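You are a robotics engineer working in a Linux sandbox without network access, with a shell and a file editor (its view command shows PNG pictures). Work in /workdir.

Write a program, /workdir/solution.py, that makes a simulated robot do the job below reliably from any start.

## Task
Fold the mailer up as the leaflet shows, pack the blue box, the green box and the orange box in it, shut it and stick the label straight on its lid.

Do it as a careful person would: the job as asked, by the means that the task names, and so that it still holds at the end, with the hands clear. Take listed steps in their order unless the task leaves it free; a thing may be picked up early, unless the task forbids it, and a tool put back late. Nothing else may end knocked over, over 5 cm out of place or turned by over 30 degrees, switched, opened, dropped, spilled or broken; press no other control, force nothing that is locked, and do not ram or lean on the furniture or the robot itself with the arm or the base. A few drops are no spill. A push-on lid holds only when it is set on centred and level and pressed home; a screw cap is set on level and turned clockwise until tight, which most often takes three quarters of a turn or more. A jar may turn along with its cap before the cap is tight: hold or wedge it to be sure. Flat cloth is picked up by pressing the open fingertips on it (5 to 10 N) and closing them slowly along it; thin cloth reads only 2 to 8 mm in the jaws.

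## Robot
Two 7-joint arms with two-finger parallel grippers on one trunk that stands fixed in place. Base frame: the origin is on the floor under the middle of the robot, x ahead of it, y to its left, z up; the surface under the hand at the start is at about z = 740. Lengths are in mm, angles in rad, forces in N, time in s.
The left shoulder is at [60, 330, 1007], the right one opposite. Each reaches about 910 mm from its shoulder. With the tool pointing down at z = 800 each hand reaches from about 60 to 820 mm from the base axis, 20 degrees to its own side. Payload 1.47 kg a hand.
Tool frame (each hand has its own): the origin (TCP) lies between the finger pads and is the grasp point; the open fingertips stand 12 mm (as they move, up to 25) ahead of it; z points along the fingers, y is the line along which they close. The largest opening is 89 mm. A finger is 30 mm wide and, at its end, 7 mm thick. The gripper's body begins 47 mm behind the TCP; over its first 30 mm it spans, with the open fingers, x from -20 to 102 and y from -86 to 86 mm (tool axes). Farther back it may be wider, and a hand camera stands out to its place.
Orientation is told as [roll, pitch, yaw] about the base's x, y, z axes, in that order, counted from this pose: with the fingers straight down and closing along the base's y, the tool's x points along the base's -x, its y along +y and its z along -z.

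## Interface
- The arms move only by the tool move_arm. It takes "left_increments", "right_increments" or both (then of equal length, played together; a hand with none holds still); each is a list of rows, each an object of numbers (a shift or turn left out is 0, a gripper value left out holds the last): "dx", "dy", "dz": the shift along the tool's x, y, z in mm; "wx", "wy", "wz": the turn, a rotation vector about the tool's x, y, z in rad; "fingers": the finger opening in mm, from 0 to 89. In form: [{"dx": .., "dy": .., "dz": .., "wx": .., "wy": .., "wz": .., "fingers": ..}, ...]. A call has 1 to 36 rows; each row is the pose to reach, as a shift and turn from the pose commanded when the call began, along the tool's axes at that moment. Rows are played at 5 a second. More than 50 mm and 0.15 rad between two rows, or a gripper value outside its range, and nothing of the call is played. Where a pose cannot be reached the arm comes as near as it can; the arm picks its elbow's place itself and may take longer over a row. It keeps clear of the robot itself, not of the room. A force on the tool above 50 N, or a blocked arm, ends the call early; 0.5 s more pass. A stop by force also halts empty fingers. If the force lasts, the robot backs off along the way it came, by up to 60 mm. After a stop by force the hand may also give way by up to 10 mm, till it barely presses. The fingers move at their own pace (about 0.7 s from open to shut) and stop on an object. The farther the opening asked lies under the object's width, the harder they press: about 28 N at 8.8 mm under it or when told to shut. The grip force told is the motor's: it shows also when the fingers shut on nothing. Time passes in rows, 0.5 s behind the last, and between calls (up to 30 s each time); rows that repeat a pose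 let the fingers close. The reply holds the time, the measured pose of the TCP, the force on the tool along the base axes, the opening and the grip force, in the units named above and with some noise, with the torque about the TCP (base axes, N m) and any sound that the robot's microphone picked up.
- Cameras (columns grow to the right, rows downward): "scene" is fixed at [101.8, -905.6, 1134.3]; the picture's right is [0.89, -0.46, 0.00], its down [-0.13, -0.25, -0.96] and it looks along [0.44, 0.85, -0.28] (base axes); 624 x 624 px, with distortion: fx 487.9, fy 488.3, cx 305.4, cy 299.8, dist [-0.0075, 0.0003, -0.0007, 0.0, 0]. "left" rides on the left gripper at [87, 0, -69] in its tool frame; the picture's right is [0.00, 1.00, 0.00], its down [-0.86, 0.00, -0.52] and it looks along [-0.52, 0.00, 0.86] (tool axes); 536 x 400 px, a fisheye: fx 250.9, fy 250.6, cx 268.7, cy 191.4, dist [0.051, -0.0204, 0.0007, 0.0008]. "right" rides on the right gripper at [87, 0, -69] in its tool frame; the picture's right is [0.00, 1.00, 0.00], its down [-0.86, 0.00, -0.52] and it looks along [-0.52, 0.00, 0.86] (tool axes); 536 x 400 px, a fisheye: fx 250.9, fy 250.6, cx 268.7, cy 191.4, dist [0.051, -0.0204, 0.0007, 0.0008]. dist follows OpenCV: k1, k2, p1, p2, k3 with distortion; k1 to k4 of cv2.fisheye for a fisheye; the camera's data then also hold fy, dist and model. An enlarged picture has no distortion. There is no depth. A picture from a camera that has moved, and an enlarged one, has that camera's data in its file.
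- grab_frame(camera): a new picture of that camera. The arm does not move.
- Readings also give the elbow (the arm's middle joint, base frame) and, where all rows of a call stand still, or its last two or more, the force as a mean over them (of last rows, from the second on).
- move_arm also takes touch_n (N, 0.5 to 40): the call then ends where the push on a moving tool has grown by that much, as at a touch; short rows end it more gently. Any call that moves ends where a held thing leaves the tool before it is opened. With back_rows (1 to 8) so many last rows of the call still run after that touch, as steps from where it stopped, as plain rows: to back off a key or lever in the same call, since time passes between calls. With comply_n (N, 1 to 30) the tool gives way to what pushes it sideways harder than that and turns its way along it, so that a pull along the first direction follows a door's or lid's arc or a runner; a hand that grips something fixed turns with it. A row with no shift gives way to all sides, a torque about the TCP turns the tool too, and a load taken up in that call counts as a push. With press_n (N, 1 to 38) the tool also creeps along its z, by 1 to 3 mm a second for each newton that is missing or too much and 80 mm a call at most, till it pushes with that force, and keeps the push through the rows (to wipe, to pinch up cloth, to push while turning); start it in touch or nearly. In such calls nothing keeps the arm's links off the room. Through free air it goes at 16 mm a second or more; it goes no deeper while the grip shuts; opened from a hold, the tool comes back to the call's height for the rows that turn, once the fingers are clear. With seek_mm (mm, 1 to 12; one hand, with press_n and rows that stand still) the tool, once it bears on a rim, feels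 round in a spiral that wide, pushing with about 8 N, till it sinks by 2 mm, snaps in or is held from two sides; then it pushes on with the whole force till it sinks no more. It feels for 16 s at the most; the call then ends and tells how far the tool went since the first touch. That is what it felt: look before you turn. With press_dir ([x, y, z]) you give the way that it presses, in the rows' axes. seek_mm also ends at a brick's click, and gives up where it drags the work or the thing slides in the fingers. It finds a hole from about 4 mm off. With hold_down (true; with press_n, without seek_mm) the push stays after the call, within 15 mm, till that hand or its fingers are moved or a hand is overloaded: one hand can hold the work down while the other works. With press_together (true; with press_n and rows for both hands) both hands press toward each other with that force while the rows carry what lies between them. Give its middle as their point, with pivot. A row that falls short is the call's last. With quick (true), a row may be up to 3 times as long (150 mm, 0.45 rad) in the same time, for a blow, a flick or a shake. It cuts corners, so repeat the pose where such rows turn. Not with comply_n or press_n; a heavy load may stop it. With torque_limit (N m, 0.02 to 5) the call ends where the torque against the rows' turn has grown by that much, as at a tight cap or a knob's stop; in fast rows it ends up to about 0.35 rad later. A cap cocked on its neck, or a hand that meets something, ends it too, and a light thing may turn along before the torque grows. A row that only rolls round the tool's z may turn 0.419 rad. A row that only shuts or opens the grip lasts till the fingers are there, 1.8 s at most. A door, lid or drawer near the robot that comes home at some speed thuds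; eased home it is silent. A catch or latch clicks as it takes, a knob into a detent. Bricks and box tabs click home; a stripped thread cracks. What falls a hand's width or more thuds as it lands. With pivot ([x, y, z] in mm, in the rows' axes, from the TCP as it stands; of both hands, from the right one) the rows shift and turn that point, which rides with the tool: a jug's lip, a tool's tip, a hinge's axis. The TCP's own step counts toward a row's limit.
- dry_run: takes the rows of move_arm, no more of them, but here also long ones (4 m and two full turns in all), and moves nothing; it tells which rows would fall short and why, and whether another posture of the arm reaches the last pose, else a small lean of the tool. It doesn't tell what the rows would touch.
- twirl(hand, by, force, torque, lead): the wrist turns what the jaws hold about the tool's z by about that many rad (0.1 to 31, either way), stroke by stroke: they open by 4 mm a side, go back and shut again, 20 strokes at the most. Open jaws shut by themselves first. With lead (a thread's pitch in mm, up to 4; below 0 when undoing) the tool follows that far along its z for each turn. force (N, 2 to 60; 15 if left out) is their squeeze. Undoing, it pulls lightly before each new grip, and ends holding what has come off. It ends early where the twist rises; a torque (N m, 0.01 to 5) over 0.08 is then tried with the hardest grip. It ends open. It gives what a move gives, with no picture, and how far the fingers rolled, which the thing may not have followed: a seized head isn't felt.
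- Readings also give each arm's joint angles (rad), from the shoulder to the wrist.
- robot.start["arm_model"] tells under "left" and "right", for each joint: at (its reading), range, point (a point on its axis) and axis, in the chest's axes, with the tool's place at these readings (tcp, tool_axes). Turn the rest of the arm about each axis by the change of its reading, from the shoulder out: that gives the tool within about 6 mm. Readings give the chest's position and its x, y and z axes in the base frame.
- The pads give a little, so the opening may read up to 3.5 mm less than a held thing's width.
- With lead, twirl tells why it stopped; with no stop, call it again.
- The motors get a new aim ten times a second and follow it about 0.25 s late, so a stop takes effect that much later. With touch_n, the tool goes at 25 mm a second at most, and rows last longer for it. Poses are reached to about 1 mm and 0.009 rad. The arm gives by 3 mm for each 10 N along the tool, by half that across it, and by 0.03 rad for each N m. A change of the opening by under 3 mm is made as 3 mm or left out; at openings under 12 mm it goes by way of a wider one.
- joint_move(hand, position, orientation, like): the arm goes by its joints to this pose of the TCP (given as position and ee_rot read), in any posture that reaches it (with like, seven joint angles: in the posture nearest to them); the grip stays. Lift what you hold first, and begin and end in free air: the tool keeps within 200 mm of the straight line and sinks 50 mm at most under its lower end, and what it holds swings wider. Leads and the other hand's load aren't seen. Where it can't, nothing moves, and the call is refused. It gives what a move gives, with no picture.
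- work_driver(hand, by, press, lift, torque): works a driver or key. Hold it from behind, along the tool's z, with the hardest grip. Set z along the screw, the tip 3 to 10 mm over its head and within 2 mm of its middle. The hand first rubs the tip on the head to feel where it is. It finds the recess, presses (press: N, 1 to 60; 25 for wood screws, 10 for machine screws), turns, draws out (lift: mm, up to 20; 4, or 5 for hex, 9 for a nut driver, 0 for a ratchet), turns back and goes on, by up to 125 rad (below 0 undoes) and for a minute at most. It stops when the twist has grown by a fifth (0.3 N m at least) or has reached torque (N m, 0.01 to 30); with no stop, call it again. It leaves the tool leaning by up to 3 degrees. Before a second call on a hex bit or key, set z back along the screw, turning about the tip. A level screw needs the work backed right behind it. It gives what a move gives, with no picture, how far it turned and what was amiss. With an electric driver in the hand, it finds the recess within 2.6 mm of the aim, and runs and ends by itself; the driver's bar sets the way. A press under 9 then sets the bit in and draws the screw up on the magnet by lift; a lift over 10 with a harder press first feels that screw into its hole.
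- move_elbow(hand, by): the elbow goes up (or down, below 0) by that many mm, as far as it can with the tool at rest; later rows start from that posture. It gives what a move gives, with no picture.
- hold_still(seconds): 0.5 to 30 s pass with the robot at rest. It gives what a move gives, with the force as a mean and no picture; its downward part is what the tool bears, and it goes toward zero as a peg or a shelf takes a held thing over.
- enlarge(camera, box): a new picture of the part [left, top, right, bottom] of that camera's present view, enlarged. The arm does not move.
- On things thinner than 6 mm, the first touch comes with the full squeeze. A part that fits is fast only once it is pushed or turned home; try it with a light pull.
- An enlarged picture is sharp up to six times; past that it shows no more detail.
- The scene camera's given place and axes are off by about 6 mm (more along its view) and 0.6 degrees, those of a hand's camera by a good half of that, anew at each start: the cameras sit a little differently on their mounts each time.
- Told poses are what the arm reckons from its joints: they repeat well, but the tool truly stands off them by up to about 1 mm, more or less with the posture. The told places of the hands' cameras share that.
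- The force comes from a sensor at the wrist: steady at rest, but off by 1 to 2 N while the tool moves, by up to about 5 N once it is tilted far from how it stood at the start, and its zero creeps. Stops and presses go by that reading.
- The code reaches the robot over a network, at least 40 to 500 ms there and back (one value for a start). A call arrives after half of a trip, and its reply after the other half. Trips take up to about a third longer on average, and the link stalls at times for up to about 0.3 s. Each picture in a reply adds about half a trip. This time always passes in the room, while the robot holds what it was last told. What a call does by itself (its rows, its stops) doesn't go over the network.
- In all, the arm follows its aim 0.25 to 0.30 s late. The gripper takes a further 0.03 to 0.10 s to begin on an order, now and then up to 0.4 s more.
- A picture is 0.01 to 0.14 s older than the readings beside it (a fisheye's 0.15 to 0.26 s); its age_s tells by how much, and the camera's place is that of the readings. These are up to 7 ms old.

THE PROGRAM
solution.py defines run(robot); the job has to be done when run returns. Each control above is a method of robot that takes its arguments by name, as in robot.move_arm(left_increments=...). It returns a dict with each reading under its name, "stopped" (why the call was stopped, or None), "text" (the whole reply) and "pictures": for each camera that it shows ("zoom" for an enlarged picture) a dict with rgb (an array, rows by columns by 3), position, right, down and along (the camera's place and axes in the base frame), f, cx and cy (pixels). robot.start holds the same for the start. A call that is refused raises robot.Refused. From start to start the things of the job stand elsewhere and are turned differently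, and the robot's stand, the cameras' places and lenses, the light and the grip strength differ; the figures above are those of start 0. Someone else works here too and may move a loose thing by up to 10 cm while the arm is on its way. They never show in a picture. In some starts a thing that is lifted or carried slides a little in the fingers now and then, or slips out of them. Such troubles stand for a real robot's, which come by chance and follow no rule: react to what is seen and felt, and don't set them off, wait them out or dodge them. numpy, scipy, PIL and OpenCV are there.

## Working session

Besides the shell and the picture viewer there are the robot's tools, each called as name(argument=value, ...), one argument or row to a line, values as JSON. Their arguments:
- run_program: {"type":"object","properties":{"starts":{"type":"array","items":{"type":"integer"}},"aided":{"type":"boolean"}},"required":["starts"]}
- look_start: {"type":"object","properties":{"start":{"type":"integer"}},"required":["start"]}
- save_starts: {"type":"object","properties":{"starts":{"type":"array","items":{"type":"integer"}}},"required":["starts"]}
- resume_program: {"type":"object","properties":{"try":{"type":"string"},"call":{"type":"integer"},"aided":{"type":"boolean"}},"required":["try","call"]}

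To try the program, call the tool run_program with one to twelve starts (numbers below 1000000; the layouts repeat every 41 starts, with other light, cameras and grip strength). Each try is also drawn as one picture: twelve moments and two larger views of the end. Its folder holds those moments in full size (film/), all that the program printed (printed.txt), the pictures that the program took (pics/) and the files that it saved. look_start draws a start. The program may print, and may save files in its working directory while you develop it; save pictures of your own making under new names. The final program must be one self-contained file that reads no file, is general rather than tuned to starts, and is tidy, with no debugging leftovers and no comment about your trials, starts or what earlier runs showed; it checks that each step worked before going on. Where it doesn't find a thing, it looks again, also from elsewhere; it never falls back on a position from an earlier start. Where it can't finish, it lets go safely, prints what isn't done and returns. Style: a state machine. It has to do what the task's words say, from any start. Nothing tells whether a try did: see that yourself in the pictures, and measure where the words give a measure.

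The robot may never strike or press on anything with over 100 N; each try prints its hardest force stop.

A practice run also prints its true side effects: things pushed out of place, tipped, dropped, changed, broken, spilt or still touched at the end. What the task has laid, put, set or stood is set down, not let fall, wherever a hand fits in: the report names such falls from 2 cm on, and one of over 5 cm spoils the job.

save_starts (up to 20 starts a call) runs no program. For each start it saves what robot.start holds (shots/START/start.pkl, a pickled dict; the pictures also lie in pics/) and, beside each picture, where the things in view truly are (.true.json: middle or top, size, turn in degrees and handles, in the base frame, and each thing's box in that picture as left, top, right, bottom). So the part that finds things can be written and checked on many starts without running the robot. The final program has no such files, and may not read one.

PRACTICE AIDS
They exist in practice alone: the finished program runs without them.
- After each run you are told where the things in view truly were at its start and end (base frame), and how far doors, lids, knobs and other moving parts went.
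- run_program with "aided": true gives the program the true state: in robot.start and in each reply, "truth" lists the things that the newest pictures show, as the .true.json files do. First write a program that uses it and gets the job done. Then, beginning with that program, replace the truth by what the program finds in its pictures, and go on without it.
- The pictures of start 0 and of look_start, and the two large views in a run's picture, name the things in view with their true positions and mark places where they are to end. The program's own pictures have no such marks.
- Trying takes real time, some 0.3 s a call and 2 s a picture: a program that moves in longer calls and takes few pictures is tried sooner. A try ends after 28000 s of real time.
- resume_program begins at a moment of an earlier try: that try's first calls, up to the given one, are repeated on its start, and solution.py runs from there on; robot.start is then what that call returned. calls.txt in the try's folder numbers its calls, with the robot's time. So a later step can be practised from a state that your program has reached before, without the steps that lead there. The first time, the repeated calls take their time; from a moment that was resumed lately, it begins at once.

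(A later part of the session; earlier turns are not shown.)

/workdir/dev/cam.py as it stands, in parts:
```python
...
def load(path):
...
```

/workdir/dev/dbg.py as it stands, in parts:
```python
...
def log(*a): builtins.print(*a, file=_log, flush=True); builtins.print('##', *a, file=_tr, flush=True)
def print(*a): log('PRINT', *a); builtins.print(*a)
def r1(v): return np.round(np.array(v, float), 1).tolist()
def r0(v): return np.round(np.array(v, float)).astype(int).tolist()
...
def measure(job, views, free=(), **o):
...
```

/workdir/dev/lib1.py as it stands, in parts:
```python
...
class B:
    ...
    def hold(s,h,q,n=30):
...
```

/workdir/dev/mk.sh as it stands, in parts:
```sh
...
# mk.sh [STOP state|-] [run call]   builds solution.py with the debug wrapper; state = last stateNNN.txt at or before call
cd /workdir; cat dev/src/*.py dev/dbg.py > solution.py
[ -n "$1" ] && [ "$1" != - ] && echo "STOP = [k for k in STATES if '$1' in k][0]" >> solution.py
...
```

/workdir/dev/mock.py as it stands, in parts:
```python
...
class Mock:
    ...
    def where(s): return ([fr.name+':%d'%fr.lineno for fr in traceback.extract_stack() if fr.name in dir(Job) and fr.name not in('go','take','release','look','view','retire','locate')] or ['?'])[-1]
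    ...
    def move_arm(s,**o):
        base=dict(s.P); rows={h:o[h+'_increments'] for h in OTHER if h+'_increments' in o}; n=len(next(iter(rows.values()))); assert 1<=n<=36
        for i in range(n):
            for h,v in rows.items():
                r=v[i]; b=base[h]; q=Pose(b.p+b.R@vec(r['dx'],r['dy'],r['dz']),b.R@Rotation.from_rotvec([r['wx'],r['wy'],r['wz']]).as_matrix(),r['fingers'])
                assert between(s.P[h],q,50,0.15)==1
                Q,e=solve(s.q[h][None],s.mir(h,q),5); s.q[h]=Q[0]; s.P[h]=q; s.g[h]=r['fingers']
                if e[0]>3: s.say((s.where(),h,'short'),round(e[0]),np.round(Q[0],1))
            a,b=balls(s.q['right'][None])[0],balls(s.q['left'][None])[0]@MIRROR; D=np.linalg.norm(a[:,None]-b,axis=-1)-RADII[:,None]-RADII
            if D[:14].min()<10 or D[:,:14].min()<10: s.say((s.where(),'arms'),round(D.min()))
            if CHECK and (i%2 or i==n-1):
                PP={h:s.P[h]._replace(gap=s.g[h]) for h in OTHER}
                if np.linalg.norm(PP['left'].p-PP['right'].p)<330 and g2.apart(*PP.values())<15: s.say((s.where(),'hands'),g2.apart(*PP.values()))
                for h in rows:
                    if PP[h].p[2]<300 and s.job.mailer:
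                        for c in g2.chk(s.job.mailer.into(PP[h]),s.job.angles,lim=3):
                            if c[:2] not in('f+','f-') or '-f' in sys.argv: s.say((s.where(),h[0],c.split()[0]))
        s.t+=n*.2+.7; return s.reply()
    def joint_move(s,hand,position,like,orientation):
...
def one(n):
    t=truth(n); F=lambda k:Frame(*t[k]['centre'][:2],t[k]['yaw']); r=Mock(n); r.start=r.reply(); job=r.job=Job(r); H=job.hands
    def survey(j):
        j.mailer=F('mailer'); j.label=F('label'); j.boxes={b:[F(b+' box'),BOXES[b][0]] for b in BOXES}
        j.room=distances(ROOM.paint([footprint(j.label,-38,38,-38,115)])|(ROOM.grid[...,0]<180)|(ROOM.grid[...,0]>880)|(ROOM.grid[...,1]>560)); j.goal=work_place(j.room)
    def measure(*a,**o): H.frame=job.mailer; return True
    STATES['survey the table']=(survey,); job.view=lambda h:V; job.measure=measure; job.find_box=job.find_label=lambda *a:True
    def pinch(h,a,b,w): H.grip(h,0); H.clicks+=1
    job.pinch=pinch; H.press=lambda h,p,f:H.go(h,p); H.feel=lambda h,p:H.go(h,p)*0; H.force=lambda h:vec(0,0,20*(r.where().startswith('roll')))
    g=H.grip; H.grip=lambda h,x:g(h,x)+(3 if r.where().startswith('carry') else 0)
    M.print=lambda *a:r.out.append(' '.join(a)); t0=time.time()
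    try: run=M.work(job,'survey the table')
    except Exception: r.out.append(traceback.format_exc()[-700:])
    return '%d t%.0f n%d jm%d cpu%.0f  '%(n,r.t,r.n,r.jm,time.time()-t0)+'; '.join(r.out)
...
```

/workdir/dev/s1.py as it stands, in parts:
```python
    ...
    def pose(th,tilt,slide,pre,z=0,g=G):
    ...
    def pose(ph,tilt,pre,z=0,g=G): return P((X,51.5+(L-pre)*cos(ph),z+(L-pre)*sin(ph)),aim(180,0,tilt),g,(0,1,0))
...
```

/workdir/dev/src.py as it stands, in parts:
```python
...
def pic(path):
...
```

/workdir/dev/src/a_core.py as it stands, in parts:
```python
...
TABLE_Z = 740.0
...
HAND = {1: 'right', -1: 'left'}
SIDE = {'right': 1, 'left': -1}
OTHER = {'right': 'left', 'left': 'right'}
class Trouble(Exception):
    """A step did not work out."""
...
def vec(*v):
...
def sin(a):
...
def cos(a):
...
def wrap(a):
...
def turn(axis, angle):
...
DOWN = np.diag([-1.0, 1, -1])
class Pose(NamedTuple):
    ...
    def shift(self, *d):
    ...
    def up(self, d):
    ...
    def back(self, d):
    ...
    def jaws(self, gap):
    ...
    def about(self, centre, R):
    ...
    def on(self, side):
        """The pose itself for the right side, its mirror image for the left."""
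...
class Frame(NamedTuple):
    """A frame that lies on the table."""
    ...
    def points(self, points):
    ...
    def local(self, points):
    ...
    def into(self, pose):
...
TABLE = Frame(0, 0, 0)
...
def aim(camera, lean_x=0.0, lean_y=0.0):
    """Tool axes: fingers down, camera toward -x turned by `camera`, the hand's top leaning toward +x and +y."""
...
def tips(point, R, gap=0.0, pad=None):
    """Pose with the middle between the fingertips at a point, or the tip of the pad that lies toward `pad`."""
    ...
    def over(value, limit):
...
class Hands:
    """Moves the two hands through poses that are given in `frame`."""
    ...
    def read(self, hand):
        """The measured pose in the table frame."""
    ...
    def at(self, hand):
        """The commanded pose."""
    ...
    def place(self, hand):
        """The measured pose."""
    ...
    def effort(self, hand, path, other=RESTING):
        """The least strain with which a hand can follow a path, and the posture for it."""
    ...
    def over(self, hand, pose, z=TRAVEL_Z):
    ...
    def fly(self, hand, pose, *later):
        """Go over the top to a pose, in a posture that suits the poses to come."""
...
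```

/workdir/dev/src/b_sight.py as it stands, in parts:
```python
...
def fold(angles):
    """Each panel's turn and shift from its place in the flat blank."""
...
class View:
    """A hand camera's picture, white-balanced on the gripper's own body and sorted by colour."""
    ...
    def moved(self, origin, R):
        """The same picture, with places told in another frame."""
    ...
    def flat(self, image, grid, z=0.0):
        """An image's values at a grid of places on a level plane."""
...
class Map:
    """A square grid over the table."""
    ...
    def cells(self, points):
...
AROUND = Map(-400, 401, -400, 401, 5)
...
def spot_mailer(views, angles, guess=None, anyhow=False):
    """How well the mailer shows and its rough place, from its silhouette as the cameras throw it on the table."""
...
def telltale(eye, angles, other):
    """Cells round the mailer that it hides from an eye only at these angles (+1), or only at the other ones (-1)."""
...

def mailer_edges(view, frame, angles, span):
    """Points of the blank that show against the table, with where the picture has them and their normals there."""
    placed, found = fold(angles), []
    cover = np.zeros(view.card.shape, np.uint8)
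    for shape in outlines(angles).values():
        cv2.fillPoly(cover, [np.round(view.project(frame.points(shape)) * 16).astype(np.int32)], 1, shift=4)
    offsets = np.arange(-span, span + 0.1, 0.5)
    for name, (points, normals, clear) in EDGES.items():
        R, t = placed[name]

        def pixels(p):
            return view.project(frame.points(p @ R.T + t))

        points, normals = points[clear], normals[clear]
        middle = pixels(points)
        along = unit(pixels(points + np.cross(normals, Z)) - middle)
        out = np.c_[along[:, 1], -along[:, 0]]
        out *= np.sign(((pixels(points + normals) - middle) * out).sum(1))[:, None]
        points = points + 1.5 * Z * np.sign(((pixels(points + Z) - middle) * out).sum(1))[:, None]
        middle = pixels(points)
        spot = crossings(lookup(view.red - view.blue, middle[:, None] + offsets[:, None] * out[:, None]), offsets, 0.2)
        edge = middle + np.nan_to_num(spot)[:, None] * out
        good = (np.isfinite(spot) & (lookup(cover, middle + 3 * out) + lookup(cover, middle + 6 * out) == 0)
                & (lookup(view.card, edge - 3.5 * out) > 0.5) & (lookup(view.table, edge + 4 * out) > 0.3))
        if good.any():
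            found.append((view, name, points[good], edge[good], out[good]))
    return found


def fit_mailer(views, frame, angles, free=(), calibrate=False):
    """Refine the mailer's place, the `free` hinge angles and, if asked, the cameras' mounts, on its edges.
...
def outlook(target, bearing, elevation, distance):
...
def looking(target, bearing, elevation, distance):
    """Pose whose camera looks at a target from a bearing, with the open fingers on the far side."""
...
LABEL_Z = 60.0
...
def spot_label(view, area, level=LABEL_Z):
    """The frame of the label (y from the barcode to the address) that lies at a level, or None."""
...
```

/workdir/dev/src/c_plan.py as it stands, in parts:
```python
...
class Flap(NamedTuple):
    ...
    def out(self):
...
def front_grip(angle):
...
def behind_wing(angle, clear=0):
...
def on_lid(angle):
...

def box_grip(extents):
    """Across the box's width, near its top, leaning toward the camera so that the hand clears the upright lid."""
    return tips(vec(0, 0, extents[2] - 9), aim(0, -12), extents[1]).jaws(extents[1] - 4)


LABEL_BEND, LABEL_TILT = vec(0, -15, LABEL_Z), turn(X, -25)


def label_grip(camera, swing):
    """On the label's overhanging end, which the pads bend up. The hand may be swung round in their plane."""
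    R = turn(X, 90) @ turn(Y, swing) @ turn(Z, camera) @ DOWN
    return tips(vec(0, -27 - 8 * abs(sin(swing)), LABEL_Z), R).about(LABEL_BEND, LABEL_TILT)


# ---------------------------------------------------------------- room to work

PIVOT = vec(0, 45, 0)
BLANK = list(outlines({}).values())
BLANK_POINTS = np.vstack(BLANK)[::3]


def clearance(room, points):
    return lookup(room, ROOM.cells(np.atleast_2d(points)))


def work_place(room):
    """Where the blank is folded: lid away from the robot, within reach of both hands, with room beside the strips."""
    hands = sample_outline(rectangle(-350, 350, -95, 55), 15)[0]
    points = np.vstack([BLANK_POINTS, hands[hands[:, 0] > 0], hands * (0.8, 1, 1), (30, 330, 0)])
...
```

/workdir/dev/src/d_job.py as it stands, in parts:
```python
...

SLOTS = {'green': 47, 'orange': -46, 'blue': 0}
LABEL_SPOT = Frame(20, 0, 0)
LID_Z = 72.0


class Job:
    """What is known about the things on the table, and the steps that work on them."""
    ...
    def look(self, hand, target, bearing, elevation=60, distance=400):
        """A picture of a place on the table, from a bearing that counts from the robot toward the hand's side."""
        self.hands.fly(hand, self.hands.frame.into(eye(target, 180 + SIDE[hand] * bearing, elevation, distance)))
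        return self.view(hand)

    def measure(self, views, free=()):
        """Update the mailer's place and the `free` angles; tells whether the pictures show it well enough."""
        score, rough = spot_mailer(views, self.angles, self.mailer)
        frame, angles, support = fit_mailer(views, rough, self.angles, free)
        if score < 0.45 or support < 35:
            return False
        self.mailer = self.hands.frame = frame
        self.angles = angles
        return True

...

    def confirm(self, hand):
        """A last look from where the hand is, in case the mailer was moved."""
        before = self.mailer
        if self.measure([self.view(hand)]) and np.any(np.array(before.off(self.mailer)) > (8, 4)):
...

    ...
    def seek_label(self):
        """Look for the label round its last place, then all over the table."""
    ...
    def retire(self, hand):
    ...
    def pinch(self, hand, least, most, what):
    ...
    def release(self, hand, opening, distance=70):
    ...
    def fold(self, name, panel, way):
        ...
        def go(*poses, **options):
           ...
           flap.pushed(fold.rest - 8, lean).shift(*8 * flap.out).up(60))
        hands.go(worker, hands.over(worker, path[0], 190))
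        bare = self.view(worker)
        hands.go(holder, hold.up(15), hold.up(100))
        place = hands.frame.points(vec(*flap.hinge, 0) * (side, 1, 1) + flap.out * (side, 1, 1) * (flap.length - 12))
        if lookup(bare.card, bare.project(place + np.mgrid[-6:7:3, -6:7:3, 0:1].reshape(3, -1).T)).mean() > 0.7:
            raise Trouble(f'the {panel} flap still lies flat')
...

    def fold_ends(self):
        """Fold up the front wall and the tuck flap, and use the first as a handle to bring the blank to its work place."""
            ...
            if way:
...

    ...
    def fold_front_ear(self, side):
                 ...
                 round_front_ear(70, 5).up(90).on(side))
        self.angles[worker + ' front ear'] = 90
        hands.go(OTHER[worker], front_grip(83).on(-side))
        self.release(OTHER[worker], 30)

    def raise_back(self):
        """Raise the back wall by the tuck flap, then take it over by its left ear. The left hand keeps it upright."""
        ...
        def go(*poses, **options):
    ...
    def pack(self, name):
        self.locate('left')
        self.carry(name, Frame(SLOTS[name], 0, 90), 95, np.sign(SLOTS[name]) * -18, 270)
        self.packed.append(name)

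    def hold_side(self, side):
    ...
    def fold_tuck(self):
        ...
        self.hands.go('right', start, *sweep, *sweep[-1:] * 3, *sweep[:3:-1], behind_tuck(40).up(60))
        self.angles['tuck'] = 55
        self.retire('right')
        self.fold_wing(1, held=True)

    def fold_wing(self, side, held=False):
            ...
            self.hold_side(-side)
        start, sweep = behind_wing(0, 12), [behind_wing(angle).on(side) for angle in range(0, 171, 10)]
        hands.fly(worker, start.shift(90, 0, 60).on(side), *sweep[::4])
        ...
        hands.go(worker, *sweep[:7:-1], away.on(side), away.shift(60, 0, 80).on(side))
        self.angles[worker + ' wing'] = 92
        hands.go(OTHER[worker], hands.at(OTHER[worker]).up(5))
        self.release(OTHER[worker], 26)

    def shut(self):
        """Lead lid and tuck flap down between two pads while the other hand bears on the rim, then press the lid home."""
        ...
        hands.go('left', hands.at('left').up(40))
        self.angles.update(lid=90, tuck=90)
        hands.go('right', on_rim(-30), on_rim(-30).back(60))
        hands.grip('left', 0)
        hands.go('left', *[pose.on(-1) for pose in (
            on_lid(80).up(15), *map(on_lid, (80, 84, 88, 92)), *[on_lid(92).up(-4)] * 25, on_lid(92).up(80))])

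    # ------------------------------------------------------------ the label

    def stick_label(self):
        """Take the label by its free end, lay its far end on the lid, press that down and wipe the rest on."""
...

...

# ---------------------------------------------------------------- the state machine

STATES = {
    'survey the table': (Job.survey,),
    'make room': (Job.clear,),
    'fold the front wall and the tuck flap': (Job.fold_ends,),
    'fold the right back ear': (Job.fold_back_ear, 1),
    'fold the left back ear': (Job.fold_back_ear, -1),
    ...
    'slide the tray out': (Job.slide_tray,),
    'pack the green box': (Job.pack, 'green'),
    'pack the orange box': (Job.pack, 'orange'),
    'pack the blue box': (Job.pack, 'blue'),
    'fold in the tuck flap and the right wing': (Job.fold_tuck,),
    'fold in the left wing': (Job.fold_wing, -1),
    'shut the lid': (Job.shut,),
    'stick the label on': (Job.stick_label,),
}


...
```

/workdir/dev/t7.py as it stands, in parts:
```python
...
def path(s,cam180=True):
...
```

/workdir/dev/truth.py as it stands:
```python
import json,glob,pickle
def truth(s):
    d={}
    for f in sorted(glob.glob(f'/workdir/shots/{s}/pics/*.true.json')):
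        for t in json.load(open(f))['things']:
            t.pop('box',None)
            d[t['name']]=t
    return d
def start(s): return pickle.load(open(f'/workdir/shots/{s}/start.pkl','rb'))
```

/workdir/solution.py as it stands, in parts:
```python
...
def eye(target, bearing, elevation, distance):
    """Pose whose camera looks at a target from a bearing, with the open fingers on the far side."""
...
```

```bash
cd /workdir && python - <<'E'
import re
p='dev/src/c_plan.py'; s=open(p).read()
a=s.index("LABEL_BEND, LABEL_TILT"); b=s.index("# ---------------------------------------------------------------- room to work")
s=s[:a]+'''def label_grip(camera, swing):
    """On the label's overhanging end, with the hand swung round in the label's plane."""
    R = turn(X, 90) @ turn(Y, swing) @ turn(Z, camera) @ DOWN
    return tips(vec(0, -27 - 8 * abs(sin(swing)), LABEL_Z), R)


def label_pick(grip):
    """Come in with the pads tilted, so that they bend the free end up, and peel the label off its feeder."""
    grip = grip.about(vec(0, -15, LABEL_Z), turn(X, -25))
    return [grip.shift(*step) for step in ((0, -40, 40), (0, -30, -4), (0, 0, -4), (0, 0, 0), (0, -2, 16), (0, -6, 46), (0, -24, 100))]


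def label_lay(grip, pitch):
    """Lower the held label till its far end bears on the lid, and draw the fingers off its near end."""
    down = grip.about(vec(0, 38, LABEL_Z), turn(X, -pitch)).up(LID_Z - LABEL_Z - 3)
    off = down.shift(0, -32 * cos(pitch), 32 * sin(pitch))
    return [LABEL_SPOT.out(pose) for pose in (down.up(60), down.up(10), down, off, off.shift(0, -15, 60))]


'''+s[b:]
s=s.replace("def box_grip(extents):","LABEL_SPOT, LID_Z = Frame(20, 0, 0), 72.0\n\n\ndef box_grip(extents):")
open(p,'w').write(s)

p='dev/src/d_job.py'; s=open(p).read()
s=s.replace("""SLOTS = {'green': 47, 'orange': -46, 'blue': 0}
LABEL_SPOT = Frame(20, 0, 0)
LID_Z = 72.0
""","""SLOTS = {'blue': 46, 'green': -47, 'orange': -1}
SPRINGY = ('lid', 'tuck', 'left wing', 'right wing')
""")
s=s.replace("into(eye(target,","into(looking(target,")
a=s.index("    def measure(self"); b=s.index("    def confirm(self")
s=s[:a]+'''    def measure(self, views, free=(), anyhow=False):
        """Update the mailer's place and the `free` angles; tells whether the pictures show it well enough."""
        score, rough = spot_mailer(views, self.angles, self.mailer, anyhow)
        loose = sorted({*free, *(name for name in SPRINGY if name in self.angles)})
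        frame, angles, support = fit_mailer(views, rough, self.angles, loose)
        if score < 0.45 or support < 35:
            return False
        self.mailer = self.hands.frame = frame
        self.angles.update({name: angles[name] for name in free})
        return True

    def middle(self):
        return np.minimum(self.mailer.points((0, 20, 30)), (540, 400, 30))

    def locate(self, hand, free=(), alone=True):
        """Find the mailer where it now is; the hands' poses count in its frame from here on."""
        if alone:
            self.retire(OTHER[hand])
        views = []
        for bearing in (70, 30, 110):
            views.append(self.look(hand, self.middle(), bearing))
            if self.measure(views, free):
                return
        if not self.measure(views, free, anyhow=True):
            raise Trouble('the mailer does not show')

    def verify(self, hand, changes, *setbacks):
        """Take on new hinge angles only if the mailer's silhouette shows them, not the old ones nor those of a setback."""
        old, new = self.angles, {**self.angles, **changes}
        rivals = [old] + [{**new, **setback} for setback in setbacks]

        def signs(eye):
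            return [telltale(self.mailer.local(eye), new, rival) for rival in rivals]

        def worth(look):
            return min(abs(sign).sum() for sign in signs(outlook(self.middle(), 180 + SIDE[hand] * look[0], look[1], 400)))

        self.retire(OTHER[hand])
        self.angles = new
        for look in sorted(itertools.product((30, 70, 110), (60, 42)), key=worth, reverse=True)[:3]:
            view = self.look(hand, self.middle(), *look)
            if self.measure([view]) and min(agreement(view, self.mailer, sign) for sign in signs(view.place)) > 0:
                return
        self.angles = old
        raise Trouble('the fold has not taken')

'''+s[b:]
# fold: use verify
a=s.index("        hands.go(worker, hands.over(worker, path[0], 190))\n        bare"); b=s.index("    def fold_ends")
s=s[:a]+'''        hands.go(worker, hands.over(worker, path[0], 190))
        hands.go(holder, hold.up(15), hold.up(100))
        self.verify(worker, {panel: fold.rest})

'''+s[b:]
s=s.replace("""        self.angles[worker + ' front ear'] = 90
        hands.go(OTHER[worker], front_grip(83).on(-side))
        self.release(OTHER[worker], 30)
""","""        hands.go(OTHER[worker], front_grip(83).on(-side))
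        self.release(OTHER[worker], 30)
        self.verify(worker, {worker + ' front ear': 90})
""")
s=s.replace("Frame(SLOTS[name], 0, 90), 95, np.sign(SLOTS[name]) * -18, 270)","Frame(SLOTS[name], 2, 90), 95, -18 * round(SLOTS[name] / 46), 270)")
a=s.index("        self.angles['tuck'] = 55\n"); b=s.index("        start, sweep = behind_wing(0, 12)")
s=s[:a]+'''        self.hands.go('left', self.hands.at('left').up(5))
        self.release('left', 26)
        self.verify('right', {'tuck': 52})

    def fold_wing(self, side):
        hands, worker = self.hands, HAND[side]
        self.hold_side(-side)
'''+s[b:]
s=s.replace("""        self.angles[worker + ' wing'] = 92
        hands.go(OTHER[worker], hands.at(OTHER[worker]).up(5))
        self.release(OTHER[worker], 26)
""","""        hands.go(OTHER[worker], hands.at(OTHER[worker]).up(5))
        self.release(OTHER[worker], 26)
        self.verify(worker, {worker + ' wing': 93})
""")
s=s.replace("        self.angles.update(lid=90, tuck=90)\n","")
s=s.replace("on_lid(92).up(80))])\n","on_lid(92).up(80))])\n        self.verify('left', {'lid': 91, 'tuck': 88}, {'lid': 53, 'tuck': 46}, {'lid': 76, 'tuck': 95})\n")
a=s.index("    def stick_label(self)"); b=s.index("# ---------------------------------------------------------------- the state machine")
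s=s[:a]+'''    def plan_label(self):
        """The hand, its grip and the label's pitch over the lid. A hand that is swung round needs a steep one."""
        ways = []
        for hand, camera, (swing, pitch) in itertools.product(OTHER, (0, 180), ((0, 25), (25, 25), (45, 30), (60, 37), (70, 45))):
            grip = label_grip(camera, swing * SIDE[hand])
            pick = [self.mailer.into(self.label.out(pose)) for pose in label_pick(grip)]
            wrist = np.array([pick[1].back(distance).p for distance in range(0, 260, 20)])
            if (abs(wrist[:, :2]) - (95, 55)).max(1).min() > 65 and (hand == 'right' or camera or swing < 45):
                ways.append((self.hands.effort(hand, pick + label_lay(grip, pitch))[0] + swing / 40, len(ways), hand, grip, pitch))
        if not ways or min(ways)[0] > 12:
            raise Trouble('the label is out of reach')
        return min(ways)[2:]

    def held_label(self, hand, grip):
        """The grip as the other hand's camera sees it: the label may have slid between the pads."""
        held = self.hands.read(hand)
        R = held.R @ grip.R.T
        origin = held.p - R @ grip.p
        for bearing, elevation in ((90, 75), (60, 65), (120, 65)):
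            view = self.look(OTHER[hand], origin + R @ (LABEL_Z * Z), bearing, elevation, 260)
            seen = spot_label(view.moved(origin, R), Map(-90, 90, -90, 90, 2))
            if seen and np.all(np.array(seen.off(TABLE)) < (25, 40)):
                return seen.into(grip)
        raise Trouble('the label does not show between the fingers')

    def stick_label(self):
        """Take the label by its free end, lay its far end on the lid, press that down and wipe the rest on."""
        hands = self.hands
        self.locate('left')
        self.retire('left')
        self.seek_label()
        hand, grip, pitch = self.plan_label()
        helper = OTHER[hand]
        self.retire(helper)
        pick = [self.mailer.into(self.label.out(pose)) for pose in label_pick(grip)]
        hands.fly(hand, pick[0].jaws(20), *pick, *label_lay(grip, pitch))
        hands.go(hand, *[pose.jaws(20) for pose in pick[1:3]], step=10)
        hands.go(hand, pick[2].jaws(14), pick[3].jaws(8), pick[3])
        self.pinch(hand, 0.15, 3, 'label')
        hands.go(hand, *pick[4:], step=5)
        hands.go(hand, label_lay(grip, pitch)[0].up(30), label_lay(grip, pitch)[0], step=20, angle=0.1)
        _, near, down, off, away = label_lay(self.held_label(hand, grip), pitch)
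        hands.go(hand, near, near, step=8)
        hands.go(hand, down, step=2)

        def dab(x, y, z, lean=0):
            return LABEL_SPOT.out(tips(vec(x, y, LID_Z + z), aim(0, lean, 10)).on(SIDE[hand]))

        hands.fly(helper, dab(0, 28, 30, -15), dab(0, -34, 0))
        hands.go(helper, dab(0, 28, 10, -15), dab(0, 28, 0, -15), step=3)
        hands.grip(hand, 10)
        hands.go(hand, off.jaws(10), step=3)
        hands.go(hand, away.jaws(10))
        self.retire(hand)
        hands.go(helper, dab(0, 28, -3), dab(0, -33, -4), dab(0, -33, 8), *[
            dab(x, y, z) for x in (-15, 15) for y, z in ((33, 8), (33, -3), (-33, -4), (-33, 8))], step=5)
        self.retire(helper)

    def inspect(self):
        """A last look at the label on the lid."""
        area = Map(self.mailer.x - 130, self.mailer.x + 130, self.mailer.y - 130, self.mailer.y + 130, 2)
        self.locate('left')
        for bearing in (30, 70, 0):
            seen = spot_label(self.look('left', self.mailer.points(LABEL_SPOT.points(LID_Z * Z)), bearing, 80, 300), area, LID_Z)
            if seen:
                break
        self.retire('left')
        wanted = Frame(*self.mailer.points(LABEL_SPOT.origin)[:2], self.mailer.yaw)
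        if not seen or np.any(np.array(seen.off(wanted)) > (10, 5)):
            print('Not done: the label does not lie straight in its place.')


'''+s[b:]
s=s.replace("""    'pack the green box': (Job.pack, 'green'),
    'pack the orange box': (Job.pack, 'orange'),
    'pack the blue box': (Job.pack, 'blue'),
    'fold in the tuck flap and the right wing': (Job.fold_tuck,),
""","""    'pack the blue box': (Job.pack, 'blue'),
    'pack the green box': (Job.pack, 'green'),
    'pack the orange box': (Job.pack, 'orange'),
    'fold in the tuck flap': (Job.fold_tuck,),
    'fold in the right wing': (Job.fold_wing, 1),
""")
s=s.replace("""    'stick the label on': (Job.stick_label,),
""","""    'stick the label on': (Job.stick_label,),
    'inspect the label': (Job.inspect,),
""")
open(p,'w').write(s)

p='dev/src/b_sight.py'; s=open(p).read()
s=s.replace('''def mailer_edges(view''','''def agreement(view, frame, sign):
    """From -1 to 1, how well a picture bears out telltale cells."""
    card = view.flat(2.0 * view.card - view.valid, frame.points(AROUND.grid))
    return (card * sign).sum() / (abs(sign).sum() + 1)


def mailer_edges(view''')
open(p,'w').write(s)

p='dev/dbg.py'; s=open(p).read()
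s+='''
_agree = agreement
def agreement(view, frame, sign):
    r = _agree(view, frame, sign); builtins.print('## agree %.2f of %d' % (r, abs(sign).sum()), file=_tr, flush=True)
    if r < 0.45: log('  agree %.2f of %d' % (r, abs(sign).sum()))
    return r
_held = Job.held_label
def held_label(job, hand, grip):
    g = _held(job, hand, grip); s = job.robot; t = s.truth.get('label'); held = job.hands.read(hand); R = held.R @ grip.R.T; o = held.p - R @ grip.p
    R2 = grip.R @ g.R.T
    log('  held', hand, 'seen', r1(grip.p - R2 @ g.p)[:2], r1(np.degrees(np.arctan2(R2[1, 0], R2[0, 0]))), 'true', t and r1((vec(*t['centre']) - TABLE_Z * Z - o) @ R), t and r1(wrap(t['yaw'] - np.degrees(np.arctan2(R[1, 0], R[0, 0])))), 'grip', r1(grip.R[:, 2]), r0(grip.R[:, 0]))
    return g
Job.held_label = held_label
_go2 = Hands.go
def _carried(s, hand, *poses, **o):
    r = _go2(s, hand, *poses, **o); job = s.robot.job
    if job.carrier and len(poses) == 2 and poses[0] == poses[0] and traceback.extract_stack()[-2].name == 'carry' and 0: pass
    return r
'''
s=s[:s.index("_go2 = Hands.go")]
open(p,'w').write(s)
E
cd dev && python - <<'E'
s=open('mock.py').read()
s=s.replace("job.pinch=pinch;","job.verify=lambda h,c,*a:job.angles.update(c); job.held_label=lambda h,g:(job.look(OTHER[h],H.read(h).p+vec(30,0,-10),90,75,260),r.out.append('%s %s'%(h,r1(g.R[:,2]))),g)[2]; STATES.pop('inspect the label',0); job.pinch=pinch;")
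s=s.replace("vec(0,0,20*(r.where().startswith('roll')))","vec(0,0,25*(r.where().startswith('seat')))")
open('mock.py','w').write(s)
E
export OMP_NUM_THREADS=1; time python mock.py -c 4 21 2>&1 | cut -c1-1500
```

```text
4 t968 n414 jm63 cpu42  carry:1294 left short 23 [ 1.3  0.  -1.3  2.   0.   1.   3. ]; pinch:52 r kn/row; pinch:52 r kn/rwt; pinch:52 r kn/riw; roll_side:1477 r kn/rwt; roll_side:1477 r kn/riw; roll_side:1477 r kn/row; roll_side:1479 r kn/rwt; roll_side:1479 r kn/riw; pinch:52 l kn/low; pinch:52 l kn/lwt; pinch:52 l kn/liw; slide_tray:1524 l box/lid; slide_tray:1524 l box/tf; fold_wing:1555 r kn/rlw; fold_wing:1555 r body/rlw; fold_wing:1557 r kn/rlw; fold_wing:1555 l kn/llw; fold_wing:1555 l body/llw; fold_wing:1557 l kn/llw; shut:1576 l kn/tf; shut:1576 l body/tf; shut:1577 l kn/tf; shut:1580 l body/tf; shut:1580 l kn/tf; left [0.0, 1.0, -0.0]
21 t971 n410 jm56 cpu44  pinch:52 r kn/row; pinch:52 r kn/rwt; pinch:52 r kn/riw; roll_side:1477 r kn/rwt; roll_side:1477 r kn/riw; roll_side:1477 r kn/row; roll_side:1479 r kn/rwt; roll_side:1479 r kn/riw; pinch:52 l kn/low; pinch:52 l kn/lwt; pinch:52 l kn/liw; slide_tray:1524 l box/lid; slide_tray:1524 l box/tf; fold_wing:1555 r kn/rlw; fold_wing:1555 r body/rlw; fold_wing:1557 r kn/rlw; fold_wing:1555 l kn/llw; fold_wing:1555 l body/llw; fold_wing:1557 l kn/llw; shut:1576 l kn/tf; shut:1576 l body/tf; shut:1577 l kn/tf; shut:1580 l body/tf; shut:1580 l kn/tf; stick_label:1621 arms 0; stick_label:1622 arms -10; stick_label:1625 arms 10; left [0.9, 0.3, -0.0]; stick_label:1635 hands 13; stick_label:1636 hands 8; stick_label:1637 hands 7; stick_label:1639 left short 36 [ 0.4 -0.4 -0.1  2.7  1.8  0.9  3. ]
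real	0m45.339s
user	1m21.989s
sys	0m0.233s
```

```bash
cd /workdir/dev && cat > t19.py <<'E'
from src import *
from multiprocessing import Pool
class Fake:
    def __init__(s,n): s.start=start(n)
SW=(-90,-70,-60,-45,-25,0,25,45,60,70,80,90)
def one(n):
    H=Hands(Fake(0)); M=H.frame=Frame(460,30,-90); out=[]
    if n>=0: t=truth(n); L=Frame(*t['label']['centre'][:2],t['label']['yaw'])
    for cam in (0,180):
        row=[]
        for sw in SW:
            g=label_grip(cam,sw); P=np.interp(abs(sw),(25,45,60,70,90),(25,30,37,45,50))
            path=[M.into(L.out(q)) for q in label_pick(g)] if n>=0 else label_lay(g,P)
            row.append('%3.0f'%H.effort('right',path)[0])
        out.append(' '.join(row))
    return n,[int(v) for v in L] if n>=0 else '',*out
print(SW)
with Pool(2) as p:
    for r in p.imap(one,[-1,0,6,21,24,27,31,26,29,30,33,34,14,2,7,37,23,35,9]): print('%3d %-18s'%(r[0],r[1]),*r[2:],sep=' | ')
E
OMP_NUM_THREADS=1 python t19.py
```

```text
(-90, -70, -60, -45, -25, 0, 25, 45, 60, 70, 80, 90)
 -1                    |  55   0   0   0   0   0   1   2   1   1   1   2 |  55   0   1   1   1   1   1   1   1   0   0   0
  0 [330, -302, -73]   |   2   1   3  13  65  79  14   8   2   1   1   2 |   2  10  13  15  65  79   7   1   0   1   2   2
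  6 [359, -365, -116]  |   2   1   0   0   3  18  92  19   9   8   4   2 |   2   1   0   0   6  19  87  20   8   3   1   2
 21 [290, -414, -105]  |   2   1   2  10  28  90  19  19   9   4   2   2 |   2  11  15  20  28  92  14   5   0   1   1   2
 24 [268, -373, -120]  |   2   1   0   0   8  22  88  61  26  26  20  14 |   2   1   4  11  22  22  88  60  17  13   7   3
 27 [254, -280, -107]  |   2   1   0   0   1  13  29  88  36  24  24  25 |   2   1   0   3  14  25  29  54  29  23  17  11
 31 [268, -369, -72]   |   8  18  24  74  87  23  15   4   0   1   2   2 |  21  23  24  77  87  14   3   0   0   1   2   2
 26 [380, -357, -92]   |   2   1   1   4  15  90   9   3   0   1   1   2 |   2   1   1   5  15  84   9   2   0   1   2   2
 29 [365, -305, -93]   |   2   1   0   1   6  83  37   6   5   1   2   2 |   2   1   0   4   8  83  49   5   2   1   1   2
 30 [384, -340, -90]   |   2   1   0   4  14  93  10   3   0   1   1   2 |   2   1   1   4  14  88   9   3   0   1   1   2
 33 [368, -401, -115]  |   2   1   0   0   4  61  70   9   6   1   2   2 |   2   1   0   1   5  58  78   8   3   1   1   2
 34 [390, -419, -123]  |   2   1   0   0   3  13  81  13   5   4   2   2 |   2   1   0   0   3  13  80  11   5   2   1   2
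 14 [384, -440, -90]   |   2   2   5  11  85  15   4   0   0   1   1   2 |   2   2   5  11  87  14   3   0   0   1   1   2
  2 [483, -234, -122]  |   2   1   0   0   0   0   2  38   8   3   2   4 |   2   1   0   0   0   0   2  34   8   3   3   2
  7 [525, -218, -110]  |   3   1   0   0   0   0   3   4   1   1   2   2 |   3   1   0   0   0   2   3   4   1   1   2   2
 37 [567, -165, -94]   |   3   1   1   0   0   1   5   1   3   2   2   2 |   3   1   1   1   1   1   3   1   1   1   2   2
 23 [650, -397, -65]   |   2   1   1   1   3   1   1   1   2   4  44  63 |   2   1   1   1   2   0   0   0   1   2  39  61
 35 [617, -434, -63]   |   2   1   1   3   1   1   1   1   2   5  48  64 |   2   1   1   4   1   0   0   0   1   2  43  61
  9 [600, -429, -125]  |  20   1   1   0   0   1   5   1   1   2   2   2 |  21   1   1   1   1   2   4   1   1   1   2   2
```

```bash
cd /workdir && python - <<'E'
p='dev/src/d_job.py'; s=open(p).read()
a=s.index("    def plan_label(self)"); b=s.index("    def inspect(self)")
s=s[:a]+'''    def plan_label(self):
        """How far the right hand is swung round, its grip, and the pitch at which it clears the lid."""
        ways = []
        for camera, swing in itertools.product((0, 180), (0, 25, -25, 45, -45, 60, 70)):
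            grip, pitch = label_grip(camera, swing), np.interp(abs(swing), (25, 45, 70), (25, 30, 45))
            pick = [self.mailer.into(self.label.out(pose)) for pose in label_pick(grip)]
            wrist = np.array([pick[1].back(distance).p for distance in range(0, 260, 20)])
            if (abs(wrist[:, :2]) - (95, 55)).max(1).min() > 65:
                cost = sum(self.hands.effort('right', path)[0] for path in (pick, label_lay(grip, pitch)))
                ways.append((cost + max(swing, -2 * swing) / 30, len(ways), swing, grip, pitch))
        if not ways or min(ways)[0] > 16:
            raise Trouble('the label is out of reach')
        return min(ways)[2:]

    def held_label(self, grip):
        """The grip as the other hand's camera sees it: the label may have slid between the pads."""
        held = self.hands.read('right')
        R = held.R @ grip.R.T
        origin = held.p - R @ grip.p
        for bearing, elevation in ((110, 75), (80, 65), (140, 65)):
            view = self.look('left', origin + R @ (LABEL_Z * Z), bearing, elevation, 260)
            seen = spot_label(view.moved(origin, R), Map(-90, 90, -90, 90, 2))
            if seen and np.all(np.array(seen.off(TABLE)) < (25, 40)):
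                return seen.into(grip)
        raise Trouble('the label does not show between the fingers')

    def stick_label(self):
        """Take the label by its free end, lay its far end on the lid, press that down and wipe the rest on."""
        hands = self.hands
        self.locate('left')
        self.retire('left')
        self.seek_label()
        swing, grip, pitch = self.plan_label()
        pick, lay = [self.mailer.into(self.label.out(pose)) for pose in label_pick(grip)], label_lay(grip, pitch)
        hands.fly('right', pick[0].jaws(20), *pick)
        hands.go('right', *[pose.jaws(20) for pose in pick[1:3]], step=10)
        hands.go('right', pick[2].jaws(14), pick[3].jaws(8), pick[3])
        self.pinch('right', 0.15, 3, 'label')
        hands.go('right', *pick[4:], step=5)
        hands.fly('right', *lay)
        _, near, down, off, away = label_lay(self.held_label(grip), pitch)
        hands.go('right', near, near, step=8)
        hands.go('right', down, step=2)

        def dab(x, y, z, lean=0):
            return LABEL_SPOT.out(tips(vec(x, y, LID_Z + z), aim(0, lean, 10)).on(-1 if swing < 0 else 1))

        hands.fly('left', dab(0, 28, 30, -15), dab(0, -34, 0))
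        hands.go('left', dab(0, 28, 10, -15), dab(0, 28, 0, -15), step=3)
        hands.grip('right', 10)
        hands.go('right', off.jaws(10), step=3)
        hands.go('right', away.jaws(10))
        self.retire('right')
        hands.go('left', dab(0, 28, -3), dab(0, -33, -4), dab(0, -33, 8), *[
            dab(x, y, z) for x in (-15, 15) for y, z in ((33, 8), (33, -3), (-33, -4), (-33, 8))], step=5)

'''+s[b:]
open(p,'w').write(s)
p='dev/dbg.py'; s=open(p).read()
s=s.replace("def held_label(job, hand, grip):\n    g = _held(job, hand, grip);","def held_label(job, grip, hand='right'):\n    g = _held(job, grip);")
open(p,'w').write(s)
p='dev/mock.py'; s=open(p).read()
s=s.replace("job.held_label=lambda h,g:(job.look(OTHER[h],H.read(h).p+vec(30,0,-10),90,75,260),r.out.append('%s %s'%(h,r1(g.R[:,2]))),g)[2]","job.held_label=lambda g:(job.look('left',H.read('right').p+vec(30,0,-10),110,75,260),r.out.append('%s'%(r1([g.R[0,2],g.R[0,0]]))),g)[2]")
s=s.replace("if c[:2] not in('f+','f-') or '-f' in sys.argv:","if (c[:2] not in('f+','f-') or '-f' in sys.argv) and not s.where().startswith(('pinch','roll','fold_wing','shut','seat')):")
s=s.replace("    M.print=","    if '-v' in sys.argv:\n        e=H.effort; H.effort=lambda h,p,*a:(lambda x:(print(r.where(),h,round(x[0],1),r1(x[1])) if r.where().startswith('easiest') else 0,x)[1])(e(h,p,*a))\n    M.print=")
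open(p,'w').write(s)
E
cd dev; export OMP_NUM_THREADS=1; time python mock.py -c -v 4 2>&1 | cut -c1-500;  python mock.py -c 21 24 27 31 2 37 2>&1 | cut -c1-700
```

```text
4 t962 n412 jm63 cpu38  carry:1294 left short 23 [ 1.3  0.  -1.3  2.   0.   1.   3. ]; slide_tray:1524 l box/lid; slide_tray:1524 l box/tf; [0.4, -0.9]; stick_label:1638 arms 2
21 t963 n407 jm55 cpu42  slide_tray:1524 l box/lid; slide_tray:1524 l box/tf; [-0.9, 0.5]; stick_label:1635 hands 12; stick_label:1636 hands 11
24 t977 n415 jm62 cpu41  slide_tray:1524 l box/lid; slide_tray:1524 l box/tf; [0.7, -0.7]; stick_label:1638 arms -12
27 t958 n408 jm59 cpu39  slide_tray:1524 l box/lid; slide_tray:1524 l box/tf; [0.7, -0.7]; stick_label:1638 arms -11
31 t978 n415 jm63 cpu42  slide_tray:1524 l box/lid; slide_tray:1524 l box/tf; [-0.7, 0.7]
2 t987 n417 jm64 cpu39  slide_tray:1524 l box/lid; slide_tray:1524 l box/tf; slide_tray:1524 l box/rlw; [0.0, -1.0]
37 t958 n411 jm59 cpu40  carry:1294 left short 9 [ 0.8 -0.  -0.9  1.8  0.   1.1  3. ]; fold:1351 arms 5; slide_tray:1524 l box/lid; slide_tray:1524 l box/tf; stick_label:1615 right short 6 [-1.5  0.1  1.7  2.3  1.1  1.   2.6]; [0.0, -1.0]
real	0m39.066s
user	0m38.617s
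sys	0m0.165s
```

```bash
cd /workdir && sed -i 's/off.shift(0, -15, 60))\]/off.shift(0, -60, 40))]/' dev/src/c_plan.py && python - <<'E'
p='dev/src/d_job.py'; s=open(p).read()
s=s.replace("""        hands.go('right', away.jaws(10))
        self.retire('right')
""","""        hands.go('right', away.jaws(10))
""")
s=s.replace("""(-33, -4), (-33, 8))], step=5)
""","""(-33, -4), (-33, 8))], step=5)
        self.retire('left')
""")
open(p,'w').write(s)
p='dev/mock.py'; s=open(p).read()
s=s.replace("print(r.where(),h,round(x[0],1),r1(x[1]))","print(r.where(),h,round(x[0],1),r1(x[1]),flush=True)")
s=s.replace("        s.t+=n*.2+.7;","        if '-v' in sys.argv and s.where().startswith('carry'): print(s.where(),list(rows),r1(s.q['left']),flush=True)\n        s.t+=n*.2+.7;")
open(p,'w').write(s)
E
cd dev; export OMP_NUM_THREADS=1; time python mock.py -v 4 2>&1 | cut -c1-200 | grep -v "^easiest.*right" | head -70
```

```text
easiest:1202 left 0.0 [0.7, 0.1, -0.8, 1.7, 0.3, 1.2, 2.3]
easiest:1202 left 0.0 [-0.2, 0.5, 0.5, 1.1, -0.3, 1.8, -0.5]
carry:1293 ['right'] [-1.4, -0.5, 0.9, 2.0, 0.4, 1.5, 2.5]
carry:1293 ['right'] [-1.4, -0.5, 0.9, 2.0, 0.4, 1.5, 2.5]
carry:1294 ['left'] [0.7, 0.3, -0.7, 2.0, 0.5, 0.8, 2.1]
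carry:1305 ['left'] [0.6, 0.5, -0.6, 2.0, 0.7, 0.6, 2.0]
carry:1306 ['left'] [0.6, 0.6, -0.5, 2.0, 0.8, 0.6, 1.9]
carry:1307 ['left'] [0.6, 0.6, -0.5, 2.0, 0.8, 0.6, 1.9]
carry:1312 ['left'] [0.6, 0.5, -0.6, 2.0, 0.7, 0.6, 2.0]
carry:1312 ['left'] [0.8, 0.5, -0.8, 2.1, 0.7, 0.5, 2.7]
carry:1316 ['left'] [0.8, 0.5, -0.8, 2.1, 0.7, 0.5, 2.6]
carry:1317 ['left'] [0.7, 0.6, -0.7, 2.1, 0.8, 0.5, 2.6]
carry:1319 ['left'] [0.7, 0.6, -0.7, 2.1, 0.8, 0.5, 2.6]
carry:1320 ['left'] [1.0, 0.3, -1.0, 2.2, 0.5, 0.6, 2.8]
easiest:1202 left 0.5 [-1.7, 0.6, 1.9, 1.9, -0.7, 1.3, -2.3]
easiest:1202 left 0.0 [-0.1, 0.3, -0.2, 1.4, 0.1, 1.7, 0.3]
carry:1294 ['left'] [1.4, -0.0, -1.3, 1.8, -0.0, 1.1, 3.0]
carry:1294 ['left'] [-0.1, 0.4, -0.1, 1.8, 0.1, 1.2, 0.2]
carry:1305 ['left'] [-0.1, 0.5, -0.1, 1.9, 0.1, 1.0, 0.2]
carry:1306 ['left'] [-0.1, 0.5, -0.1, 1.9, 0.2, 0.9, 0.2]
carry:1307 ['left'] [-0.1, 0.5, -0.1, 1.9, 0.2, 0.9, 0.2]
carry:1312 ['left'] [-0.1, 0.5, -0.1, 1.9, 0.1, 1.0, 0.2]
carry:1312 ['left'] [0.4, 0.4, -0.5, 2.1, 0.5, 0.5, 2.6]
carry:1316 ['left'] [0.4, 0.4, -0.5, 2.1, 0.5, 0.4, 2.6]
carry:1317 ['left'] [0.4, 0.5, -0.5, 2.1, 0.6, 0.4, 2.6]
carry:1319 ['left'] [0.4, 0.5, -0.5, 2.1, 0.6, 0.4, 2.6]
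carry:1320 ['left'] [0.6, 0.3, -0.7, 2.2, 0.3, 0.6, 2.8]
easiest:1202 left 0.3 [0.4, -0.5, -0.6, 2.2, -0.1, 1.3, 2.2]
easiest:1202 left 0.0 [-0.9, -0.4, 0.7, 2.0, 0.0, 1.5, -1.2]
carry:1294 ['left'] [0.7, 0.0, -0.8, 1.8, 0.0, 1.1, 3.0]
carry:1294 ['left'] [-0.9, -0.1, 0.8, 2.4, -0.1, 0.9, -1.0]
carry:1305 ['left'] [-1.0, 0.1, 0.9, 2.5, -0.3, 0.8, -0.7]
carry:1306 ['left'] [-0.9, 0.2, 0.8, 2.5, -0.6, 0.7, -0.6]
carry:1307 ['left'] [-0.9, 0.2, 0.8, 2.5, -0.6, 0.7, -0.6]
carry:1312 ['left'] [-1.0, 0.1, 0.9, 2.5, -0.4, 0.8, -0.7]
carry:1312 ['left'] [-0.7, 0.9, 1.0, 1.7, -1.0, 0.9, -2.5]
carry:1316 ['left'] [-0.7, 0.9, 1.0, 1.7, -1.0, 0.9, -2.5]
carry:1317 ['left'] [-0.7, 1.0, 0.9, 1.7, -1.1, 0.8, -2.5]
carry:1319 ['left'] [-0.7, 1.0, 0.9, 1.7, -1.1, 0.8, -2.5]
carry:1320 ['left'] [-0.8, 0.8, 1.1, 1.7, -0.9, 1.0, -2.6]
easiest:1202 left 0.0 [0.7, -0.1, 0.0, 1.8, 0.0, 1.4, -0.8]
easiest:1202 left 0.0 [0.6, -0.2, -0.0, 2.0, -0.0, 1.4, 2.2]
easiest:1202 left 0.4 [-0.8, 0.9, 1.5, 1.3, -1.0, 1.5, -2.7]
easiest:1202 left 0.4 [-0.4, 0.7, 0.9, 0.9, -0.5, 1.9, 0.3]
carry:1294 ['left'] [0.5, -0.2, -0.0, 1.9, -0.0, 1.4, 2.4]
carry:1294 ['left'] [-0.9, 1.0, 1.3, 1.6, -1.2, 1.2, -2.5]
carry:1305 ['left'] [-0.8, 1.1, 1.2, 1.6, -1.2, 1.1, -2.5]
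carry:1306 ['left'] [-0.8, 1.2, 1.2, 1.6, -1.3, 1.0, -2.4]
carry:1307 ['left'] [-0.8, 1.2, 1.2, 1.6, -1.3, 1.0, -2.4]
carry:1312 ['left'] [-0.9, 1.0, 1.3, 1.6, -1.2, 1.1, -2.5]
carry:1312 ['left'] [-0.7, 0.8, 1.5, 2.2, -1.2, 0.7, -1.7]
carry:1316 ['left'] [-0.6, 0.8, 1.2, 2.2, -1.4, 0.6, -1.5]
carry:1317 ['left'] [-0.5, 0.9, 1.1, 2.2, -1.4, 0.5, -1.5]
carry:1319 ['left'] [-0.5, 0.9, 1.1, 2.2, -1.4, 0.5, -1.5]
carry:1320 ['left'] [-0.8, 0.7, 1.5, 2.3, -1.1, 0.7, -1.7]
easiest:1202 left 0.5 [-1.3, 1.0, 1.9, 1.7, -1.0, 1.6, -2.6]
easiest:1202 left 0.0 [-0.0, 0.5, -0.1, 1.1, 0.0, 1.8, -0.1]
carry:1294 ['left'] [0.5, -0.2, -0.0, 1.9, -0.0, 1.4, 2.4]
carry:1294 ['left'] [0.1, 0.5, -0.3, 1.6, 0.1, 1.3, -0.2]
carry:1305 ['left'] [0.1, 0.6, -0.3, 1.6, 0.2, 1.1, -0.2]
carry:1306 ['left'] [0.1, 0.7, -0.3, 1.7, 0.2, 1.0, -0.2]
carry:1307 ['left'] [0.1, 0.7, -0.3, 1.7, 0.2, 1.0, -0.2]
carry:1312 ['left'] [0.1, 0.5, -0.3, 1.6, 0.1, 1.2, -0.2]
carry:1312 ['left'] [0.3, -0.1, 0.0, 2.5, -0.6, 0.7, -2.4]
carry:1312 ['left'] [0.5, 0.2, 0.2, 2.1, -0.5, 1.0, -2.1]
carry:1316 ['left'] [0.5, 0.3, 0.2, 2.2, -0.6, 0.8, -2.0]
carry:1317 ['left'] [0.6, 0.4, 0.2, 2.2, -0.7, 0.8, -1.9]
carry:1319 ['left'] [0.6, 0.4, 0.2, 2.2, -0.7, 0.8, -1.9]
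carry:1320 ['left'] [0.5, 0.2, 0.2, 2.1, -0.5, 1.0, -2.1]
easiest:1202 left 0.4 [-1.3, 0.7, 1.8, 1.8, -0.8, 1.4, -2.6]
real	0m27.182s
user	0m26.806s
sys	0m0.211s
```

```bash
cd /workdir/dev && cat > looks.py <<'E'
from src import *
import glob
def looks(run):
    d=glob.glob(f'/workdir/runs/{run}*')[0]; P=[]
    for f in sorted(glob.glob(d+'/pics/*.png')):
        if f.endswith(('left.png','right.png')): P.append((np.array(json.load(open(f[:-4]+'.json'))['position'])-TABLE_Z*Z,f))
    out=[]; last=-1
    for l in open(d+'/looks.jsonl'):
        L=json.loads(l); c=[i for i,(p,f) in enumerate(P) if i>last and np.linalg.norm(p-L['place'])<0.02] or [i for i,(p,f) in enumerate(P) if np.linalg.norm(p-L['place'])<0.3]
        if not c: continue
        last=c[0]; L['file']=P[last][1]; out.append(L)
    return out
def view(L): return View(pic(L['file']),L['hand'],L['gap'],np.array(L['mount']))
def tframe(L,n='mailer'): t=L['truth'].get(n); return t and Frame(t[0],t[1],t[3])
E
cat > t20.py <<'E'
from looks import *
class F:
    start={**start(4)}
for run in ('064_start4','065_start4'):
  for L in looks(run):
    if 'locate' not in L['by']: continue
    v=view(L); job=Job(F); job.mailer=Frame(*L['guess']); job.angles=dict(L['angles']); t=tframe(L); t0=time.time()
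    ok=job.measure([v]); print(L['n'],L['by'][0],ok,r1([*t.local(job.mailer.origin)[:2],wrap(job.mailer.yaw-t.yaw)]),'%.1fs'%(time.time()-t0),end=' ')
    eye=job.mailer.local(v.place)
    for k,a in (('tuck',10),('right wing',0),('left wing',0),('lid',91),('lid',0)):
        if abs(job.angles.get(k,0)-a)>20: s=telltale(eye,job.angles,{**job.angles,k:a}); print(k,a,'%.2f/%d'%(agreement(v,job.mailer,s),abs(s).sum()),end='; ')
    print()
E
OMP_NUM_THREADS=1 python t20.py
```

```text
Traceback (most recent call last):
  File "/workdir/dev/t20.py", line 5, in <module>
    for L in looks(run):
             ~~~~~^^^^^
  File "/workdir/dev/looks.py", line 8, in looks
    for l in open(d+'/looks.jsonl'):
             ~~~~^^^^^^^^^^^^^^^^^^
FileNotFoundError: [Errno 2] No such file or directory: '/workdir/runs/064_start4/looks.jsonl'
```

```bash
cd /workdir/dev && ls ../runs/*/looks.jsonl; sed -i "s/('064_start4','065_start4')/('065_start4',)/" t20.py; OMP_NUM_THREADS=1 python t20.py; cd ..; dev/mk.sh; tail -3 solution.py; python -m pyflakes solution.py | head
```

```text
    log('  held', hand, 'seen', r1(grip.p - R2 @ g.p)[:2], r1(np.degrees(np.arctan2(R2[1, 0], R2[0, 0]))), 'true', t and r1((vec(*t['centre']) - TABLE_Z * Z - o) @ R), t and r1(wrap(t['yaw'] - np.degrees(np.arctan2(R[1, 0], R[0, 0])))), 'grip', r1(grip.R[:, 2]), r0(grip.R[:, 0]))
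    return g
Job.held_label = held_labells: cannot access '../runs/*/looks.jsonl': No such file or directory
Traceback (most recent call last):
  File "/workdir/dev/t20.py", line 5, in <module>
    for L in looks(run):
             ~~~~~^^^^^
  File "/workdir/dev/looks.py", line 8, in looks
    for l in open(d+'/looks.jsonl'):
             ~~~~^^^^^^^^^^^^^^^^^^
FileNotFoundError: [Errno 2] No such file or directory: '/workdir/runs/065_start4/looks.jsonl'
python3.13: No module named pyflakes
```

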